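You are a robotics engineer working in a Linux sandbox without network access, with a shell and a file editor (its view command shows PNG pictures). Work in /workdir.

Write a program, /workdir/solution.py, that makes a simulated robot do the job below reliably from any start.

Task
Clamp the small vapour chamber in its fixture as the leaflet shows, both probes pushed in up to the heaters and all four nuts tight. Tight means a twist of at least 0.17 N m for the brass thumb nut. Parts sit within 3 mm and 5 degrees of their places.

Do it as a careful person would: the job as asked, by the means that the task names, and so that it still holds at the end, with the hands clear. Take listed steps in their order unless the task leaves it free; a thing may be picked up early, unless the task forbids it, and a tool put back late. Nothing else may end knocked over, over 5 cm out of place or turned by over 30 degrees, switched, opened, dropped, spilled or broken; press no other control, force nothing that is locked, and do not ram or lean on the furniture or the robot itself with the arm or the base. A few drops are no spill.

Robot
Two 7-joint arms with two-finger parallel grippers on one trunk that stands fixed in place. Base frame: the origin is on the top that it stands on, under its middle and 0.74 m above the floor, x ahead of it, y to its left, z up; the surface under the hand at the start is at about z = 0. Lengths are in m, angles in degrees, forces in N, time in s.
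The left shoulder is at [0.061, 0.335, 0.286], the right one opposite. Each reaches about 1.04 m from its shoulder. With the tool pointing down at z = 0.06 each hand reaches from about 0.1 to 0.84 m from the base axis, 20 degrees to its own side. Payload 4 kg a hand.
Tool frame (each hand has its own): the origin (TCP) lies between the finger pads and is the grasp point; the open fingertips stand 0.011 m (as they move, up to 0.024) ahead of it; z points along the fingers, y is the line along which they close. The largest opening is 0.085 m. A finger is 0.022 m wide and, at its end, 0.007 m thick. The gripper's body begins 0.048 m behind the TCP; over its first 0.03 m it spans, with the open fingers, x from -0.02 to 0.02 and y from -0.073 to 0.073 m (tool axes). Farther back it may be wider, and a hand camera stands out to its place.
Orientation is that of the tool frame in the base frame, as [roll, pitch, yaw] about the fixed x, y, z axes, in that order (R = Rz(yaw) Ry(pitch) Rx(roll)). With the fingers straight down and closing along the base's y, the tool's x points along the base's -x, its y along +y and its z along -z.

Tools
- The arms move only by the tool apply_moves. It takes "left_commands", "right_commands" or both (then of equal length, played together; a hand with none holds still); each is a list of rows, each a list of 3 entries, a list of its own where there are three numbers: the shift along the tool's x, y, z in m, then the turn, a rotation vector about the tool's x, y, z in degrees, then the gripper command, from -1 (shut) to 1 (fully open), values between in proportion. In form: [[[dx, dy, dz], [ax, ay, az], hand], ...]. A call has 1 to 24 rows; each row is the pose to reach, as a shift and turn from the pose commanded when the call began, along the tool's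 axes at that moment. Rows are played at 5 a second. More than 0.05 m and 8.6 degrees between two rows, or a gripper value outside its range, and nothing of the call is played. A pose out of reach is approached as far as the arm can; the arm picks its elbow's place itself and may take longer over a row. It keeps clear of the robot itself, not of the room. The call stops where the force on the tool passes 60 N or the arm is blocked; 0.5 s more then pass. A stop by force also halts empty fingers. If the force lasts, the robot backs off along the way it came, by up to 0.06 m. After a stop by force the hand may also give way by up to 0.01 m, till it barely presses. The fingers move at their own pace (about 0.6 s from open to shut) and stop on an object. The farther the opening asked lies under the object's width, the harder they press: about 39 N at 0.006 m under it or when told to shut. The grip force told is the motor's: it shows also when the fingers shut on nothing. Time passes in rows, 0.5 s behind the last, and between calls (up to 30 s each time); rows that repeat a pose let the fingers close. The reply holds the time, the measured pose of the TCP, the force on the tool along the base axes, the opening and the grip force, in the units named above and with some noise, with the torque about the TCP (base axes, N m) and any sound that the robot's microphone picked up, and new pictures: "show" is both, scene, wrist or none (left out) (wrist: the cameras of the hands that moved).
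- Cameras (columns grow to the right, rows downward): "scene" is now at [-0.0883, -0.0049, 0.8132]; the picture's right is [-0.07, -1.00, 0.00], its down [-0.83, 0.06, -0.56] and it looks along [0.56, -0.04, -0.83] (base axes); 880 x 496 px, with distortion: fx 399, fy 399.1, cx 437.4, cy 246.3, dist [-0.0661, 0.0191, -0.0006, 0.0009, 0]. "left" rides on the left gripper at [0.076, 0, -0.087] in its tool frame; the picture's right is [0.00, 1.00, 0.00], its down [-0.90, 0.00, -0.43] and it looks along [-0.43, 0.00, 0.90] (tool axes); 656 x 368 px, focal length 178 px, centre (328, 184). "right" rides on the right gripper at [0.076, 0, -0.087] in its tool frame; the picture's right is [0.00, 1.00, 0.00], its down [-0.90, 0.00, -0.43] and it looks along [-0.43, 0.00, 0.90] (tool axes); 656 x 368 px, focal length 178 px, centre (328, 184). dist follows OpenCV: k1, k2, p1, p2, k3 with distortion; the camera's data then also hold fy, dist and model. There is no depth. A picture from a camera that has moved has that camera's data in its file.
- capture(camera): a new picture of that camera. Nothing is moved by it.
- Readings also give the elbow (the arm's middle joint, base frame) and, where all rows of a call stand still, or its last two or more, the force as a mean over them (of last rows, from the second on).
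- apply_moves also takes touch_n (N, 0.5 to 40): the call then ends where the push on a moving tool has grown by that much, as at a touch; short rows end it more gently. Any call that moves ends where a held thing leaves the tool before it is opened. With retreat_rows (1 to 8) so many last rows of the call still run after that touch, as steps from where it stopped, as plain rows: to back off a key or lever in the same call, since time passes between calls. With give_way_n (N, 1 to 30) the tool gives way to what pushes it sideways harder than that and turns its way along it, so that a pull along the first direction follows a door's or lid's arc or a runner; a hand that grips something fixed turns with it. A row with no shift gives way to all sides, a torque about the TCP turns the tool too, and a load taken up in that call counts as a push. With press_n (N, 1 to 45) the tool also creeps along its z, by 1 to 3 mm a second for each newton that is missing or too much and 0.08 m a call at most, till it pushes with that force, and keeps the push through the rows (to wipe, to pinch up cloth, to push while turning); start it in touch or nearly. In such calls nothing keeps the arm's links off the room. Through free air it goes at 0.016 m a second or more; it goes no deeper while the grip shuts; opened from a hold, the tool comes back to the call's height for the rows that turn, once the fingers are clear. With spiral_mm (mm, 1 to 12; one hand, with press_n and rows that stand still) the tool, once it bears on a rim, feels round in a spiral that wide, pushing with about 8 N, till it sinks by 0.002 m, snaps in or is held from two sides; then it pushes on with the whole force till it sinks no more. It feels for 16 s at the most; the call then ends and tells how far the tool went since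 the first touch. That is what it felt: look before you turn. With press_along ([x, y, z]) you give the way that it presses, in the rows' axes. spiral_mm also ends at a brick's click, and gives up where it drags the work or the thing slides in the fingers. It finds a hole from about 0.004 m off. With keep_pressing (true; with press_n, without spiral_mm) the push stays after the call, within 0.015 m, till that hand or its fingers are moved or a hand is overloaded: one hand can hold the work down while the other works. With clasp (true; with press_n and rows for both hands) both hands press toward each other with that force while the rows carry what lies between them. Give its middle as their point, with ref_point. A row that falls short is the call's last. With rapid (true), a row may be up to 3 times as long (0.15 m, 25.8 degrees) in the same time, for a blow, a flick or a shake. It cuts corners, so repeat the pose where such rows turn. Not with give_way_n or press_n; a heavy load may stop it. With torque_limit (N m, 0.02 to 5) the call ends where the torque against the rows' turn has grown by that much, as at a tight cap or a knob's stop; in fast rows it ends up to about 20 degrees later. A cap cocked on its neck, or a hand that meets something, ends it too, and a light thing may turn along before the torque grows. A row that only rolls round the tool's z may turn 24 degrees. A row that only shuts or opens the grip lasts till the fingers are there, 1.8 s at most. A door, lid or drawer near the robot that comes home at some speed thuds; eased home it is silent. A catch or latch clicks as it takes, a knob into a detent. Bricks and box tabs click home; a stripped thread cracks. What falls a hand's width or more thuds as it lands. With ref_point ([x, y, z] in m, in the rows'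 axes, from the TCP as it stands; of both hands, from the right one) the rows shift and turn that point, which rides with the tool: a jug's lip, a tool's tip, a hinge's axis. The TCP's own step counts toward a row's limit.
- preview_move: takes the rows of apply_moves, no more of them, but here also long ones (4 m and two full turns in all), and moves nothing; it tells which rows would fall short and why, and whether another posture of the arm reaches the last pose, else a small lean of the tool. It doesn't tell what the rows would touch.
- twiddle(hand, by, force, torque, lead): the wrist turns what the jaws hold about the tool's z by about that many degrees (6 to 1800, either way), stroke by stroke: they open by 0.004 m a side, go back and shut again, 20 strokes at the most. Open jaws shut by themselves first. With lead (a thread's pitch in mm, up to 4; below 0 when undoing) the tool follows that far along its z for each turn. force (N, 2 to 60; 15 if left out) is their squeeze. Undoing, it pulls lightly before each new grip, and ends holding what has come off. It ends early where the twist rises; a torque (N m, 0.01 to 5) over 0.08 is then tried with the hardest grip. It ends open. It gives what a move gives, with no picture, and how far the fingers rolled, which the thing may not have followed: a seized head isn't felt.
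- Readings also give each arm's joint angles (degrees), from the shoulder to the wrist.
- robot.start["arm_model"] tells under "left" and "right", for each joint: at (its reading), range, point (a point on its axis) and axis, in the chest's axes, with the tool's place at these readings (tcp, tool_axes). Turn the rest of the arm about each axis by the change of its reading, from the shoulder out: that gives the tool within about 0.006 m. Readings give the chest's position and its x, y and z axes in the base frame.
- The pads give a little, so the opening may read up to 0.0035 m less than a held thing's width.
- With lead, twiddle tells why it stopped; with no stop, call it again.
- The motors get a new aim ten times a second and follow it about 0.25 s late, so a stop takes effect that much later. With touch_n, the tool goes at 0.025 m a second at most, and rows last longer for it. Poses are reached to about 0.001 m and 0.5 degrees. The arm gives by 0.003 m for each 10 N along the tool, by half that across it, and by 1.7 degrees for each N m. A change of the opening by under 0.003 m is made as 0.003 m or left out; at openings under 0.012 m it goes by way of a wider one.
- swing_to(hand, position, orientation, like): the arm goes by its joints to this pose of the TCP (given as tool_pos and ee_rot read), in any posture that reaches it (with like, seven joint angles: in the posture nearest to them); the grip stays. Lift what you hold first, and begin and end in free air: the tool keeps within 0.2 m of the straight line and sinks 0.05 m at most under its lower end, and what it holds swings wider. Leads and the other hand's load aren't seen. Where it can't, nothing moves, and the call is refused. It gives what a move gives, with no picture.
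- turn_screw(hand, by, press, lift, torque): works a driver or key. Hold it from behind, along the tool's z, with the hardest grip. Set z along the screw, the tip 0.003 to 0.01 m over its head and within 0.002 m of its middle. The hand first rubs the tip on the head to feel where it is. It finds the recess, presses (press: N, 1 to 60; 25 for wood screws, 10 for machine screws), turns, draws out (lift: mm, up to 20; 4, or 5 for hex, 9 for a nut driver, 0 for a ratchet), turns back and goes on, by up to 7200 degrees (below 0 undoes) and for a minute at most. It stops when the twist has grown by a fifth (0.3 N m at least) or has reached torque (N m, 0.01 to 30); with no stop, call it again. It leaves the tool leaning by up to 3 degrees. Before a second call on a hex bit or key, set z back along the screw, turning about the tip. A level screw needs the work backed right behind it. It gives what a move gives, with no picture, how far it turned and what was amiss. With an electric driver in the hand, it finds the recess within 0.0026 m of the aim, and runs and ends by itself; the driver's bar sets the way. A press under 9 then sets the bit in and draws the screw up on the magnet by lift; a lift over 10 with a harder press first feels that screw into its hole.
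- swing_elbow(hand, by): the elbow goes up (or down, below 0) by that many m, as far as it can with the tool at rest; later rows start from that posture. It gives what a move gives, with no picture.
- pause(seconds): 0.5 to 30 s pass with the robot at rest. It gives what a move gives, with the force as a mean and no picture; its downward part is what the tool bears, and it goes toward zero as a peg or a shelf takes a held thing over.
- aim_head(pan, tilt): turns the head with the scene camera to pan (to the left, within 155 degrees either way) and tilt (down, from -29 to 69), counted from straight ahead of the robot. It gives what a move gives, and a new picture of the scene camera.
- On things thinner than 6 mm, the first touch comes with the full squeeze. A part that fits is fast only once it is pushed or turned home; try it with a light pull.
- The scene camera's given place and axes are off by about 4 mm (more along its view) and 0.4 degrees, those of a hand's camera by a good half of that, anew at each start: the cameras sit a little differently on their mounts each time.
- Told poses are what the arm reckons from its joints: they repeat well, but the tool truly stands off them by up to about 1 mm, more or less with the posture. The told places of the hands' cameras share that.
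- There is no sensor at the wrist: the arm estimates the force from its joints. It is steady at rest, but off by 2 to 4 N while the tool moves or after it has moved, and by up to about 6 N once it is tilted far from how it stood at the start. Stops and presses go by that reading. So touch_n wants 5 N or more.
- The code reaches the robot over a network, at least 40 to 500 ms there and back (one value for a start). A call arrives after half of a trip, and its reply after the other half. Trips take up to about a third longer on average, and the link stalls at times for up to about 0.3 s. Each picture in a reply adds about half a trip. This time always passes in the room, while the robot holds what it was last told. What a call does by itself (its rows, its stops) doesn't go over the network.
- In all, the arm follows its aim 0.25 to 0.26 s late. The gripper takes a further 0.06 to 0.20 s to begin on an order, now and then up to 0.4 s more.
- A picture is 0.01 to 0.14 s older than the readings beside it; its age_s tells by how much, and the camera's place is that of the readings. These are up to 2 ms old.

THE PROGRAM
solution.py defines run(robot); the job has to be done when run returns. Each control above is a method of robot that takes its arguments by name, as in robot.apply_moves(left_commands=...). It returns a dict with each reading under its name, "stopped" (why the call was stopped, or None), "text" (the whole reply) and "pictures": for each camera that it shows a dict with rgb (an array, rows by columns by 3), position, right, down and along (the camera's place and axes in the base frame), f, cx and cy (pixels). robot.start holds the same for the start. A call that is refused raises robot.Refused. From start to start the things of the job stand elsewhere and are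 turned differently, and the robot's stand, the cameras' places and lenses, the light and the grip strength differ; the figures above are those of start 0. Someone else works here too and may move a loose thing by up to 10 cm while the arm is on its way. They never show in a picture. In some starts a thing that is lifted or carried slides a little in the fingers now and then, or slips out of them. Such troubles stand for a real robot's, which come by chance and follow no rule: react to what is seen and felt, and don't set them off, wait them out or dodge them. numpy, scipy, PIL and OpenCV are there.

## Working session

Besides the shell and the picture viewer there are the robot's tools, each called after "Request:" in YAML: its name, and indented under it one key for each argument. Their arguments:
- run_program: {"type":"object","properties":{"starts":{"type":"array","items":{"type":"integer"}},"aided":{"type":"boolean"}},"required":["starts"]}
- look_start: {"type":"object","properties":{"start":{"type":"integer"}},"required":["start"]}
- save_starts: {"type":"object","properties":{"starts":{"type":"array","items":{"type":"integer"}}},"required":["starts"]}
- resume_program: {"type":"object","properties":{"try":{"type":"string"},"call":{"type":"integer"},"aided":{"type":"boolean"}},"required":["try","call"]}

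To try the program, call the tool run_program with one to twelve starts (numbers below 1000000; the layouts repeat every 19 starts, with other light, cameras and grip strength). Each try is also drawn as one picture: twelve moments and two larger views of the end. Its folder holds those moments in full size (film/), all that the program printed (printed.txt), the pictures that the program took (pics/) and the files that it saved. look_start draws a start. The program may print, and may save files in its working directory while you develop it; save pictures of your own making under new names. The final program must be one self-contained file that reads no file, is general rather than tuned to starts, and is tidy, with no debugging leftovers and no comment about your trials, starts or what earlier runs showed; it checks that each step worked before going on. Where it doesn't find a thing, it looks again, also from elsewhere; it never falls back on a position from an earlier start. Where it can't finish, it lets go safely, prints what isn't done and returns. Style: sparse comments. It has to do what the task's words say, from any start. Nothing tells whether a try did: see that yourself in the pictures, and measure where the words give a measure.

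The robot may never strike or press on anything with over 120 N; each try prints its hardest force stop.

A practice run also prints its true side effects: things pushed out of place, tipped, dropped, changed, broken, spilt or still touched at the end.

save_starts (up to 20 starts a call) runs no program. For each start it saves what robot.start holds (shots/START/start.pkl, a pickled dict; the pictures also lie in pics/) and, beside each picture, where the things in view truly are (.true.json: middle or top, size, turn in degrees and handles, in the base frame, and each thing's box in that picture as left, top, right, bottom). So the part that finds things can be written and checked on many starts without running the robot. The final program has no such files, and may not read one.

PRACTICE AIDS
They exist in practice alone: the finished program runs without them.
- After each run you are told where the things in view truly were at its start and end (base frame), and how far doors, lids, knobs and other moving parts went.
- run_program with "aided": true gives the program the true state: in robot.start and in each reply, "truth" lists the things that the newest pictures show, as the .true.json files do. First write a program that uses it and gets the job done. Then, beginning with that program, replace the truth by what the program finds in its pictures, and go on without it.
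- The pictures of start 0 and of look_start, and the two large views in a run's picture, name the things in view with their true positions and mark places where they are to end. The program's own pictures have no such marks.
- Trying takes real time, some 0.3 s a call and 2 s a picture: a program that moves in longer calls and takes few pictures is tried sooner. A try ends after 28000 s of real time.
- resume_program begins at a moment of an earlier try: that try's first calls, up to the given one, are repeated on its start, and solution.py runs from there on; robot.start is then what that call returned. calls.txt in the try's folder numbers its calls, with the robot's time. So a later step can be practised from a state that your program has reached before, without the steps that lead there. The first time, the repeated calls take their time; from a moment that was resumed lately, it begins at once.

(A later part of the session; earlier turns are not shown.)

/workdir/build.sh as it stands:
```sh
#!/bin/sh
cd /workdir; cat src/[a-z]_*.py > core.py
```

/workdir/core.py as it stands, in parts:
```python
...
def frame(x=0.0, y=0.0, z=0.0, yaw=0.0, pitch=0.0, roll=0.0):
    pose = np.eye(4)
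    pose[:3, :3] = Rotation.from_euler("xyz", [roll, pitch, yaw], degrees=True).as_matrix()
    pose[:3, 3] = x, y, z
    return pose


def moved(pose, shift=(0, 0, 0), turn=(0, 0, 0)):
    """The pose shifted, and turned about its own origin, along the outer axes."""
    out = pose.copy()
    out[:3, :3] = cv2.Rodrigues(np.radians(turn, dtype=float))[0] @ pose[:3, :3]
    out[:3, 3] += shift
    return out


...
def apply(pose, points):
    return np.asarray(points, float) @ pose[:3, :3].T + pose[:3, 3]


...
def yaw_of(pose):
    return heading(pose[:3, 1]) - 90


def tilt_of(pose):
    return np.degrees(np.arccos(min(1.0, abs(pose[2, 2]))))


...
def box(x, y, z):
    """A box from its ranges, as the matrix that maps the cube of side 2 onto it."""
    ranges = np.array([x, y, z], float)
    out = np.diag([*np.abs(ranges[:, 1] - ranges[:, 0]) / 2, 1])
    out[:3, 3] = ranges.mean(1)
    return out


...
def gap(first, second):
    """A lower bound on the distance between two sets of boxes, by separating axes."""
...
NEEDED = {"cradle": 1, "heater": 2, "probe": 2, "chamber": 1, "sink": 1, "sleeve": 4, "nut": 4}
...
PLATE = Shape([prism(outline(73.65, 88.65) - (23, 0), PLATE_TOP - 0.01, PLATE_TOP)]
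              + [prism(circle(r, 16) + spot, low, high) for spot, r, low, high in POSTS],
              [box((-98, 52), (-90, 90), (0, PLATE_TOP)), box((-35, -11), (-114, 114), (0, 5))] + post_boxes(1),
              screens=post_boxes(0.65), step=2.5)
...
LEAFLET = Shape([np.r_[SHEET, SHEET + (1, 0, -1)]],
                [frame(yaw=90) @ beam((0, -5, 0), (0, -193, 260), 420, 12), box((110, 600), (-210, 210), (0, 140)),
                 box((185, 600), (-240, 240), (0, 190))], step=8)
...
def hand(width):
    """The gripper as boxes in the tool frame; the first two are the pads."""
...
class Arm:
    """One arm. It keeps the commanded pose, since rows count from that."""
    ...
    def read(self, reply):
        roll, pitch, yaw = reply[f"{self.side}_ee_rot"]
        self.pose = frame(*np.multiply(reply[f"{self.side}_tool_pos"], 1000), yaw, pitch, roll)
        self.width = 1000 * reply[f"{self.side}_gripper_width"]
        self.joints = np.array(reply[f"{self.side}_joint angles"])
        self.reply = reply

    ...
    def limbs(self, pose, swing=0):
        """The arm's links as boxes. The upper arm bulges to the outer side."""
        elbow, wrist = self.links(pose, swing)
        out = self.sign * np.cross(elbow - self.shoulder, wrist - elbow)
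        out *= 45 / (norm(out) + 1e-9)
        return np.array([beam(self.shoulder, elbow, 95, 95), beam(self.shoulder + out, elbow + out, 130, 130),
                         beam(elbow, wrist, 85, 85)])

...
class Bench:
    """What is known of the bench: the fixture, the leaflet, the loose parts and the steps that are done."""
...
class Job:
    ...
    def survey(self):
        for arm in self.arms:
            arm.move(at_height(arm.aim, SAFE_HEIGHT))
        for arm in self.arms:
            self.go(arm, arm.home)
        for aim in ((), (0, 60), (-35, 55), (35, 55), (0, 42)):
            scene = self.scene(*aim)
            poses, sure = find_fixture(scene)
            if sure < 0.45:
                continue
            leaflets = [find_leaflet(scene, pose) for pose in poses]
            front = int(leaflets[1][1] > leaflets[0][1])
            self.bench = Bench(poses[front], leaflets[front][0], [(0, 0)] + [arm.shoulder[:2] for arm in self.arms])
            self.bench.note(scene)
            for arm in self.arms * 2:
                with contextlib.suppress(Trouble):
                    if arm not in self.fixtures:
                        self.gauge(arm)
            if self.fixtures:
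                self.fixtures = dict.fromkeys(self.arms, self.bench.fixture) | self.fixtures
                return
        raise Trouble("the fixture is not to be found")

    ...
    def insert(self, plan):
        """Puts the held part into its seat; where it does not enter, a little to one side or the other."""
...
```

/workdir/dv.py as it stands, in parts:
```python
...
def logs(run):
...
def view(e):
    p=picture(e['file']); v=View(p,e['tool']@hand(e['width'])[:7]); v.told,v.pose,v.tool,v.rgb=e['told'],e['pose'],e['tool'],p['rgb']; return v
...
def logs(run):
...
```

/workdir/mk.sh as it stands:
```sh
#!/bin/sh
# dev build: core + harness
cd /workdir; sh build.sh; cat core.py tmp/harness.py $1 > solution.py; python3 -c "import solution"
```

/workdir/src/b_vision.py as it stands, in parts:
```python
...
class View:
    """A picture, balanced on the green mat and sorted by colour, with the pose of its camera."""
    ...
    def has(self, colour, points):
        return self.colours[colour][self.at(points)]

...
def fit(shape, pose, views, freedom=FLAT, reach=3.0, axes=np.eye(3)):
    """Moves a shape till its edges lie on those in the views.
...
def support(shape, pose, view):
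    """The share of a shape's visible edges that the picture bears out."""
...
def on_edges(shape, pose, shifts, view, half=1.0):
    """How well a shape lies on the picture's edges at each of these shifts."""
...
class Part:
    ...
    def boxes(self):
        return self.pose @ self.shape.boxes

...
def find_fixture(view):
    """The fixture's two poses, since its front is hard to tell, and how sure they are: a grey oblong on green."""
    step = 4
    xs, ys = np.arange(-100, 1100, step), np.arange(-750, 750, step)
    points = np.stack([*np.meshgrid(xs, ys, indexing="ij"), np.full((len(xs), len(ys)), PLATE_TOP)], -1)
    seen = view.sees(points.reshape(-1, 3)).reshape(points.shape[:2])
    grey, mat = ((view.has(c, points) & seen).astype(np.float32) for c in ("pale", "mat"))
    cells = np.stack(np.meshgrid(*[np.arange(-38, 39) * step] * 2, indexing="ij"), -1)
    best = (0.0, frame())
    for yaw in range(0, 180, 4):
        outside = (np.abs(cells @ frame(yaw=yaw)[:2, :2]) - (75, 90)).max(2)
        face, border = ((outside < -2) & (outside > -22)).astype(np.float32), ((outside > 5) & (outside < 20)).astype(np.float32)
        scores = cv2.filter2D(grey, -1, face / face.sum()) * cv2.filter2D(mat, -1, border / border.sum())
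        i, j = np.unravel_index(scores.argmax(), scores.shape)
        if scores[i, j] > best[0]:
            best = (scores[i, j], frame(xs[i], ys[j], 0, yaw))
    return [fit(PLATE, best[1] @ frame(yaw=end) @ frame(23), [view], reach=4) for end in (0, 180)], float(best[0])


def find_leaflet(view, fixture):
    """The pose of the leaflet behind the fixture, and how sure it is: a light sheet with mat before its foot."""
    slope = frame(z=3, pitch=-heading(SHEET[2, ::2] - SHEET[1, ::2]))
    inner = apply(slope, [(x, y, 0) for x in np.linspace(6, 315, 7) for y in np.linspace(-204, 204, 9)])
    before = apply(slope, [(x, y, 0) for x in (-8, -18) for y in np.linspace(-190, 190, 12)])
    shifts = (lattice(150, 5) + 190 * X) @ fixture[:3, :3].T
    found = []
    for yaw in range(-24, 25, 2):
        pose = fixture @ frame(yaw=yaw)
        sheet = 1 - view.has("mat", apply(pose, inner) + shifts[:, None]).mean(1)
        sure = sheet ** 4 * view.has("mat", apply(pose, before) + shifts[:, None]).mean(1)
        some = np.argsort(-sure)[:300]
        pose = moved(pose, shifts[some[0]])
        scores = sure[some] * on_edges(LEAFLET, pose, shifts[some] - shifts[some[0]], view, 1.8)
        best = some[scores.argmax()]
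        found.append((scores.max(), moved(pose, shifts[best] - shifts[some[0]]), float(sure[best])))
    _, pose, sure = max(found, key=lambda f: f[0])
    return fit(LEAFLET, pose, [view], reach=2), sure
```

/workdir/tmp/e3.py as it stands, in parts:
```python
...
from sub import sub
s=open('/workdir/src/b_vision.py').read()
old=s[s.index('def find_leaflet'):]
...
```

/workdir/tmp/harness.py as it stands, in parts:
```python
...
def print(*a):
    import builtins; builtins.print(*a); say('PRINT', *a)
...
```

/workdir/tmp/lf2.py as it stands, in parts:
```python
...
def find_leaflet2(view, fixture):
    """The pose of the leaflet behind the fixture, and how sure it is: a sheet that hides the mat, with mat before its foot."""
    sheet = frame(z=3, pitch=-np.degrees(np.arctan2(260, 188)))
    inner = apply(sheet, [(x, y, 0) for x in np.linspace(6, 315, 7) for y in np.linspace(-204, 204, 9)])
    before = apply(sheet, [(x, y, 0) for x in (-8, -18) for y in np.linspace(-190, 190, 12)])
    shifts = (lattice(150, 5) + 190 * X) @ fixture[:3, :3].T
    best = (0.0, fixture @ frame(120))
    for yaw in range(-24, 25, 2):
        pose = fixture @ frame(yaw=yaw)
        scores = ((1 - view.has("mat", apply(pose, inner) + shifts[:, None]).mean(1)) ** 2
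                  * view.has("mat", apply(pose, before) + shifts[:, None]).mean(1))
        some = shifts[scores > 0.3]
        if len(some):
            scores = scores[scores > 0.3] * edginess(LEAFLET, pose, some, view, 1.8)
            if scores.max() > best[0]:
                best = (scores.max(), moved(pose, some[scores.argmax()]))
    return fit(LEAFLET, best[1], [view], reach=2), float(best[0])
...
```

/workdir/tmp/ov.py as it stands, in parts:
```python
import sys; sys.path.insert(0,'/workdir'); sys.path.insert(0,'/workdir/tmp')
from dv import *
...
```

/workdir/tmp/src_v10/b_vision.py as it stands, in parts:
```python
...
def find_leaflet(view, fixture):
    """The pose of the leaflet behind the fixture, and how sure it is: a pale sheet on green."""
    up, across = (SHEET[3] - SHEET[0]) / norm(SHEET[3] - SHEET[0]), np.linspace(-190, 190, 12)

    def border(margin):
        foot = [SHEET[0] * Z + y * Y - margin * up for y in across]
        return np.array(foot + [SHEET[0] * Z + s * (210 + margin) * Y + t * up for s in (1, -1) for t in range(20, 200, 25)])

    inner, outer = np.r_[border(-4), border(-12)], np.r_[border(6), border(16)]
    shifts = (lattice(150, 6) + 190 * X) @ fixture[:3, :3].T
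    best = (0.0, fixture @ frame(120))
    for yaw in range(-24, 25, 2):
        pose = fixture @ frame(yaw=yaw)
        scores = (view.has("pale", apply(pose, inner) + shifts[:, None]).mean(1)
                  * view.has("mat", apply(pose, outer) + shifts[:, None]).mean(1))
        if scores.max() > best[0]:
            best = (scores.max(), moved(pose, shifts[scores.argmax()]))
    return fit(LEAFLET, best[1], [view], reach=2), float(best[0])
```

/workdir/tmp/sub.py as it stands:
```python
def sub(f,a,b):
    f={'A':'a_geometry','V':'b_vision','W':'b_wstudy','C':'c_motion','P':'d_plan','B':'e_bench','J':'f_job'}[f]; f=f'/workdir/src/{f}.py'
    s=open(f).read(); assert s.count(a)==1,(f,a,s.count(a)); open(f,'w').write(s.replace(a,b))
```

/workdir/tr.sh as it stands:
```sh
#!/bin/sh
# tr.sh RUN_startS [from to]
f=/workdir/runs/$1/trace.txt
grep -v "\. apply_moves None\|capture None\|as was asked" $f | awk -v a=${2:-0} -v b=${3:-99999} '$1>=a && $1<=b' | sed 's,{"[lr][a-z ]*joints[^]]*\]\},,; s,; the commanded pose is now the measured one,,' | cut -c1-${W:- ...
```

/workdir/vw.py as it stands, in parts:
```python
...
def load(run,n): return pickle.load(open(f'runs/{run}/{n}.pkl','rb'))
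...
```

```bash
cd /workdir; cat > tmp/e4.py <<'EOF'
import sys; sys.path.insert(0,'/workdir/tmp')
from sub import sub
sub('V','''    """The fixture's two poses, since its front is hard to tell, and how sure they are: a grey oblong on green."""''',
'''    """The fixture's pose, and how sure it is: a grey oblong on green, with the studs toward its back."""''')
sub('V','''    return [fit(PLATE, best[1] @ frame(yaw=end) @ frame(23), [view], reach=4) for end in (0, 180)], float(best[0])
''','''    ends = [fit(PLATE, best[1] @ frame(yaw=end) @ frame(23), [view], reach=4) for end in (0, 180)]
    return max(ends, key=lambda pose: support(PLATE, pose, view)), float(best[0])
''')
s=open('/workdir/src/b_vision.py').read()
old=s[s.index('    found = []\n    for yaw in range(-24'):]
sub('V',old,'''    best = (0.0, fixture @ frame(120))
    for yaw in range(-24, 25, 2):
        pose = fixture @ frame(yaw=yaw)
        sheet = 1 - view.has("mat", apply(pose, inner) + shifts[:, None]).mean(1)
        scores = sheet ** 4 * view.has("mat", apply(pose, before) + shifts[:, None]).mean(1)
        some = np.argsort(-scores)[:300]
        pose, nearby = moved(pose, shifts[some[0]]), shifts[some] - shifts[some[0]]
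        scores = scores[some] * on_edges(LEAFLET, pose, nearby, view, 1.8)
        if scores.max() > best[0]:
            best = (scores.max(), moved(pose, nearby[scores.argmax()]))
    return fit(LEAFLET, best[1], [view], reach=2), float(best[0])
''')
sub('V','a light sheet with mat before its foot','a sheet that hides the mat, with mat before its foot')
sub('J','''            poses, sure = find_fixture(scene)
            if sure < 0.45:
                continue
            leaflets = [find_leaflet(scene, pose) for pose in poses]
            front = int(leaflets[1][1] > leaflets[0][1])
            self.bench = Bench(poses[front], leaflets[front][0], [(0, 0)] + [arm.shoulder[:2] for arm in self.arms])
''','''            fixture, sure = find_fixture(scene)
            leaflet, plain = find_leaflet(scene, fixture)
            if sure < 0.45 or plain < 0.07:
                continue
            self.bench = Bench(fixture, leaflet, [(0, 0)] + [arm.shoulder[:2] for arm in self.arms])
''')
EOF
python tmp/e4.py; sh build.sh; cat > tmp/t2.py <<'EOF'
import sys; sys.path.insert(0,'/workdir'); sys.path.insert(0,'/workdir/tmp')
from ov import *
class R: start=S
arms={s:Arm(R,s) for s in ('left','right')}
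chart=frame(587,0,0,180)@LEAFLET.boxes[:1]
for run in ('036_start304','036_start342','036_start323'):
    for e in logs(run):
        B=e['fixture']@chart; a=arms[e['side']]
        g1,g2=gap(e['tool']@hand(85),B),gap(a.limbs(e['tool']),B)
        if min(g1,g2)<25: print(run,e['n'],e['tag'],e['tool'][:3,3],round(yaw_of(e['tool'])),round(tilt_of(e['tool'])),g1,g2)
for n in (0,1,9,12,13):
    path,F,L=pickle.load(open(f'/workdir/tmp/path{n}.pkl','rb')); B=F@chart
    g=[(min(gap(P@hand(85),B),gap(arms[d].limbs(P),B)),k) for k,(d,P,h) in enumerate(path)]
    print(n,[(round(x),path[k][1][:3,3].round().tolist()) for x,k in sorted(g)[:4]])
EOF
python tmp/t2.py; grep -h "wiring" shots/*/pics/*.true.json | head -2 | cut -c1-300; python - <<'EOF'
import sys; sys.path.insert(0,'/workdir')
from dv import *
seen={}
for n in sorted(map(int,os.listdir('/workdir/shots'))):
    F=pickle.load(open(f'/workdir/tmp/lay{n%19}.pkl','rb'))[0]
    for g in glob.glob(f'/workdir/shots/{n}/pics/*.true.json'):
        t=json.load(open(g)); t=t if isinstance(t,list) else t.get('things',t)
        for x in t:
            if x['name'].split()[-1] not in list(NEEDED)+['leaflet']: seen.setdefault(x['name'],{})[n%19]=(apply(inv(F),np.multiply(x['centre'],1e3)).round().tolist(),x['size'])
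for k,v in seen.items(): print(k,len(v),list(v.items())[:3])
EOF
```

```text
036_start304 418 look_at/views_of/locate/approach [ 728.8 -442.6  169. ] -200 0 -32.33502926230602 30.0
036_start342 249 look_at/views_of/locate/approach [ 726.2 -444.1  169.5] -200 0 -31.30247653256137 30.0
0 [(30, [446.0, 111.0, 333.0]), (30, [446.0, 111.0, 370.0]), (30, [446.0, 111.0, 370.0]), (30, [470.0, -273.0, 345.0])]
1 [(30, [364.0, 96.0, 370.0]), (30, [364.0, 96.0, 370.0]), (30, [491.0, -232.0, 329.0]), (30, [491.0, -232.0, 370.0])]
9 [(30, [425.0, 176.0, 344.0]), (30, [425.0, 176.0, 370.0]), (30, [425.0, 176.0, 370.0]), (30, [440.0, -135.0, 344.0])]
12 [(30, [422.0, 183.0, 370.0]), (30, [422.0, 183.0, 370.0]), (30, [435.0, -151.0, 370.0]), (30, [435.0, -151.0, 370.0])]
13 [(30, [497.0, 220.0, 335.0]), (30, [497.0, 220.0, 370.0]), (30, [497.0, 220.0, 370.0]), (30, [415.0, -199.0, 370.0])]
```

```bash
cd /workdir; cat > tmp/e5.py <<'EOF'
import sys; sys.path.insert(0,'/workdir/tmp')
from sub import sub
sub('A','''and other things may stand next to it.
BENCH_EDGE = 600
BESIDE = np.array([box((-600, 900), (s * BENCH_EDGE, s * 1200), (0, 210)) for s in (1, -1)])
''','''and other things may stand next to it and behind it.
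BENCH_EDGE = 600
BESIDE = np.array([box((-600, 900), (s * BENCH_EDGE, s * 1200), (0, 210)) for s in (1, -1)] + [box((385, 900), (-230, 230), (0, 268))])
''')
EOF
python tmp/e5.py; sh build.sh; export OMP_NUM_THREADS=1; (timeout 550 python tmp/mock.py 0 1 9  > tmp/m1.txt 2>&1 &  timeout 550 python tmp/mock.py 12 13 > tmp/m2.txt 2>&1; wait); cat tmp/m1.txt tmp/m2.txt
```

```text
layout 0 15
   heater [925. -48.] left cost 19.2 tilt 45.0 45.0 w 20 to [725. 107.  12.] rows 13
   audit views 3
   robot 598 cpu 30
layout 1 15
   chamber [751. -18.] right cost 14.4 tilt 15.0 15.0 w 80 to [682.  16.   2.] rows 6
   sink [ 866. -177.] right cost 15.4 tilt 15.0 15.0 w 50 to [321.  34.   4.] rows 36
   audit views 3
   robot 593 cpu 33
layout 9 15
   cradle [900.  90.] left cost 14.6 tilt 30.0 30.0 w 80 to [577. 106.   9.] rows 20
   sink [ 833. -114.] right cost 11.8 tilt 30.0 30.0 w 80 to [695.  42.   4.] rows 15
   audit views 3
   robot 629 cpu 32
layout 12 15
   audit views 3
   robot 561 cpu 27
layout 13 15
LOCATE chamber [258.  49.  10.]
   chamber [258.  49.] right cost 5.9 tilt 0.0 0.0 w 80 to [314. -12.   2.] rows 11
LOCATE chamber [314. -12.   2.]
   nut [799.   3.] left cost 12.6 tilt 15.0 15.0 w 25 to [673.  30.   8.] rows 8
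   nut [822. 286.] left cost 13.6 tilt 8.0 8.0 w 25 to [608. 178.   8.] rows 13
   nut [ 857. -125.] right cost 16.2 tilt 30.0 30.0 w 25 to [644.  -1.   8.] rows 14
   audit views 3
   robot 680 cpu 45
```

```bash
cd /workdir; grep -n "PRINT Try" runs/036_*/trace.txt | grep -v 317 | cut -c1-120; for s in 304 313 332 343; do n=$(grep "PRINT Trying again: the \(probe\|fingers\)" runs/036_start$s/trace.txt | head -1 | awk '{print $1}'); echo "== $s"; W=170 ./tr.sh 036_start$s $((n-45)) $((n+30)); done
```

```text
runs/036_start304/trace.txt:7:  68  109.6 PRINT Trying again: the part has slipped out of the fingers.
runs/036_start304/trace.txt:42: 272  401.4 PRINT Trying again: the probe 1 does not go in.
runs/036_start305/trace.txt:18: 117  160.0 PRINT Trying again: the part has slipped out of the fingers.
runs/036_start305/trace.txt:30: 162  216.9 PRINT Trying again: the part has slipped out of the fingers.
runs/036_start313/trace.txt:29: 213  373.0 PRINT Trying again: the part has slipped out of the fingers.
runs/036_start313/trace.txt:33: 242  417.4 PRINT Trying again: the fingers closed to 36 mm on the chamber.
runs/036_start323/trace.txt:75: 526 1201.9 PRINT Trying again: the part has slipped out of the fingers.
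runs/036_start332/trace.txt:18: 141  218.2 PRINT Trying again: the fingers closed to 0 mm on the heater.
runs/036_start336/trace.txt:7:  62   90.8 PRINT Trying again: the part has slipped out of the fingers.
runs/036_start343/trace.txt:47: 353  569.3 PRINT Trying again: the part has slipped out of the fingers.
runs/036_start343/trace.txt:65: 447 1035.4 PRINT Trying again: the fingers closed to 0 mm on the nut.
== 304
 239  362.6 feel [19.8  2.7  3.1  0.1  0.7 -0.5] F[1.5, 1.0, -1.1] 
 241  364.1 check_hold w15.9 [ 1.3  0.  -0.3  0.   0.   0. ] 
 245  369.5 feel [19.7  0.6 -0.3 -0.  -0.   0.1] F[0.6, 2.7, -1.0] 
 247  371.0 check_hold w15.9 [ 2.1  0.  -0.3  0.   0.   0. ] 
 254  379.9 feel [19.   0.4 -0.5  0.  -0.  -0.2] F[-1.4, 2.1, -0.8] 
 256  381.4 check_hold w15.9 [ 2.7  0.  -0.3  0.   0.   0. ] 
 265  393.1 feel [18.1 -0.3  0.3  0.1  0.4  0.1] F[-0.6, 2.4, -0.3] 
 267  394.6 check_hold w15.9 [ 3.   0.  -0.3  0.   0.   0. ] 
 271  399.9 feel [18.1  0.1  0.2 -0.1 -0.4 -0.3] F[0.8, 2.1, 0.3] 
 272  401.4 TROUBLE in insert the probe 1 does not go in
 272  401.4 PRINT Trying again: the probe 1 does not go in.
 287  421.8 study probe [570.2  73.9   8.7] F[-142.   36.    8.]t0 s0.79 TRUTH [-142.   35.    7.]t0 
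 287  421.8 set_down . cpu4
 287  421.8 put_aside . cpu6
 287  421.8 plan <R c7.2 probe[570.4  71.9   8.7] y-180 t0 s0.89 p1.0S w16 t0,0 probe 1> 
== 313
 197  344.5 plan <R c6.5 chamber[688.1  -8.3   2.2] y-210 t0 s0.89 p1.1 w50 t0,0 chamber> 
 212  371.3 take w50.0 held [-0.1  0.  -0.4  0.   0.   0. ] j[ 32.  73.  22.  33. -22.  76. -50.] 
 213  373.0   . apply_moves stopped in row 1 (right hand): the held thing left the tool {} [0.6901, -0.0095, 0.0266] [-2.2, -0.4, 0.5] [0.02, -0.28, 0.13] 0.0364
 213  373.0 PRINT Trying again: the part has slipped out of the fingers.
 231  395.0 study chamber [690.2  -9.5   7. ] F[-66. 173.   2.]t0 s0.81 TRUTH [-67. 173.   2.]t0 cpu4
 231  395.0 plan <R c5.6 chamber[689. -10.   2.] y-210 t0 s0.89 p1.2S w50 t0,0 chamber> 
 242  417.4 TROUBLE in take the fingers closed to 36 mm on the chamber
 242  417.4 PRINT Trying again: the fingers closed to 36 mm on the chamber.
 259  437.3 study chamber [690.   -9.1   3.5] F[-126.  252.    2.]t0 s0.85 TRUTH [-127.  253.    2.]t0 cpu3
== 332
  96  157.2 plan <R c5.9 heater[ 724.3 -187.6   11.5] y19 t0 s0.88 p1.2 w20 t0,0 heater 1> 
 112  180.2 take w19.9 held [ 0.3  0.  -0.5  0.   0.   0. ] j[14. 65.  7. 46. -7. 69. 11.] 
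 125  195.5 insert heater 1 [-0.6  0.1  0.1 -0.2  0.1  0.1] 
 129  199.8 plan <L c6.1 heater[675.8 105.9  11.5] y11 t0 s0.88 p1.2 w20 t0,0 heater 2> 
 141  218.2 TROUBLE in take the fingers closed to 0 mm on the heater
 141  218.2 PRINT Trying again: the fingers closed to 0 mm on the heater.
 153  230.1 study heater [675.9 106.8  11.7] F[-248.  229.   11.]t0 s0.69 TRUTH [-246.  230.   12.]t0 
 162  241.2 study heater [737.8 178.8  11.6] F[-246.  229.   11.]t0 s0.83 TRUTH [-246.  230.   12.]t0 
 162  241.2 sits heater 2 False 
 162  241.2 plan <L c6.0 heater[737.7 176.3  11.6] y-80 t0 s0.86 p1.0S w20 t0,0 heater 2> 
 171  259.8 take w19.9 held [-0.3  0.  -0.2  0.   0.   0. ] j[ 18.  70.  20.  36. -20.  76. -14.] 
== 343
 419  825.7 take w24.4 held [-0.1  0.  -0.3  0.   0.   0. ] j[ 20.  34. -15. 128.  26.  20.  33.] 
 428  839.0 insert nut 2 [-0.2 -0.   5.9  0.1 -0.1 -0.1] 
 429  901.7   . twiddle None {'fingers rolled': 900.0, 'strokes': 6} [0.4479, -0.0984, 0.1126] [0.7, -1.3, -0.5] [0.38, 0.03, -0.15] 0.0376
 430  962.5   . twiddle None {'fingers rolled': 810.0, 'strokes': 6} [0.4477, -0.0981, 0.1102] [1.5, -2.1, 0.5] [0.57, 0.14, 0.04] 0.0376
 431 1014.0   . twiddle the twist at the wrist rose to the torque asked for {'fingers rolled': 450.0, 'strokes': 5} [0.4482, -0.0985, 0.1086] [0.6, -0.4, 0.3] [0.14, 0.07
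 431 1014.0 screw . 
 435 1018.5 plan <R c3.5 nut[219.  -72.6   8.5] y0 t0 s0.90 p0.8 w25 t0,0 nut 3> 
 447 1035.4 TROUBLE in take the fingers closed to 0 mm on the nut
 447 1035.4 PRINT Trying again: the fingers closed to 0 mm on the nut.
 466 1067.2 study nut [218.9 -72.5   8.6] F[  20. -354.    9.]t0 s0.85 TRUTH [ 121. -335.    9.]t0 [  21. -353.    9.]t0 cpu3
 466 1067.2 plan <L c6.0 nut[156.7 -90.8   8.9] y-54 t0 s0.85 p1.2S w25 t0,0 nut 3> 
 477 1088.5 take w24.8 held [ 0.1  0.  -0.   0.   0.   0. ] j[ 50.  49. -43. 108.  49.  43.   9.] 
```

```bash
cd /workdir; cat > tmp/ext.py <<'EOF'
import sys; sys.path.insert(0,'/workdir')
from dv import *
rows=[]
for n in sorted(map(int,os.listdir('/workdir/shots'))):
    s=pickle.load(open(f'/workdir/shots/{n}/start.pkl','rb')); r=[]
    for c in ('left','right','scene'):
        p=s['pictures'][c]; v=View(p); rgb=np.asarray(p['rgb'],np.float32)
        if c=='scene': rgb=cv2.undistort(rgb,np.array([[p['f'],0,p['cx']],[0,p['f'],p['cy']],[0,0,1]]),np.array(p['dist'],float))
        m=cv2.erode(v.colours['mat'].astype(np.uint8),np.ones((7,7)))>0
        g=rgb[m]; lap=(rgb[...,1]-cv2.GaussianBlur(rgb[...,1],(0,0),1.5))
        G=cv2.GaussianBlur(rgb[...,1],(0,0),.5); G2=cv2.GaussianBlur(rgb[...,1],(0,0),2)
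        sharp=np.percentile(np.hypot(*np.gradient(G)),99.5)/np.percentile(np.hypot(*np.gradient(G2)),99.5)
        r.append([np.median(g[:,1]),np.median(np.log(g[:,0]/g[:,1])),np.median(np.log(g[:,2]/g[:,1])),lap[m].std()/np.median(g[:,1])*100,sharp,np.percentile(g[:,1],95)/np.percentile(g[:,1],5),(rgb[...,1]>245).mean()*100])
    rows.append((n,np.array(r)))
N=np.array([n for n,_ in rows]); A=np.array([r for _,r in rows])
for k,name in enumerate('bright red blue noise sharp range glare'.split()):
    h=A[:,:2,k]; lo=np.argsort(h.min(1))[:5]; hi=np.argsort(-h.max(1))[:5]
    print(name,'med %.2f'%np.median(h),'LO',[(int(N[i]),round(float(h[i].min()),2)) for i in lo],'HI',[(int(N[i]),round(float(h[i].max()),2)) for i in hi])
EOF
python tmp/ext.py
```

```text
bright med 121.00 LO [(450, 77.0), (410, 80.0), (32, 87.0), (564, 89.0), (507, 90.0)] HI [(50, 169.0), (458, 167.0), (26, 161.0), (413, 158.0), (503, 156.0)]
red med nan LO [(32, -0.48), (317, -0.47), (36, -0.46), (494, -0.44), (410, -0.41)] HI [(413, -0.17), (33, -0.19), (503, -0.2), (435, -0.2), (37, -0.2)]
blue med nan LO [(450, -0.33), (400, -0.33), (564, -0.33), (39, -0.32), (410, -0.31)] HI [(439, -0.05), (36, -0.06), (434, -0.09), (34, -0.09), (3, -0.09)]
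noise med 1.66 LO [(48, 0.92), (1, 0.94), (40, 0.95), (426, 0.96), (30, 0.96)] HI [(494, 3.38), (506, 3.26), (50, 2.94), (38, 2.87), (415, 2.75)]
sharp med 2.59 LO [(469, 1.78), (488, 1.85), (439, 1.85), (446, 1.85), (457, 1.88)] HI [(409, 3.51), (426, 3.49), (506, 3.48), (18, 3.46), (32, 3.46)]
range med 1.61 LO [(583, 1.35), (401, 1.35), (13, 1.35), (51, 1.36), (488, 1.36)] HI [(484, 2.46), (428, 2.41), (420, 2.36), (448, 2.28), (25, 2.24)]
glare med 0.05 LO [(0, 0.0), (1, 0.0), (2, 0.0), (8, 0.0), (12, 0.0)] HI [(404, 6.14), (458, 3.78), (17, 3.02), (55, 2.89), (421, 2.74)]/workdir/tmp/ext.py:13: RuntimeWarning: divide by zero encountered in log
  r.append([np.median(g[:,1]),np.median(np.log(g[:,0]/g[:,1])),np.median(np.log(g[:,2]/g[:,1])),lap[m].std()/np.median(g[:,1])*100,sharp,np.percentile(g[:,1],95)/np.percentile(g[:,1],5),(rgb[...,1]>245).mean()*100])
/workdir/tmp/ext.py:13: RuntimeWarning: invalid value encountered in divide
  r.append([np.median(g[:,1]),np.median(np.log(g[:,0]/g[:,1])),np.median(np.log(g[:,2]/g[:,1])),lap[m].std()/np.median(g[:,1])*100,sharp,np.percentile(g[:,1],95)/np.percentile(g[:,1],5),(rgb[...,1]>245).mean()*100])
```

```bash
cd /workdir; sh mk.sh; rm -rf tmp/src_v11; cp -r src tmp/src_v11; python -c "import solution"
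```

```text
(no output)
```

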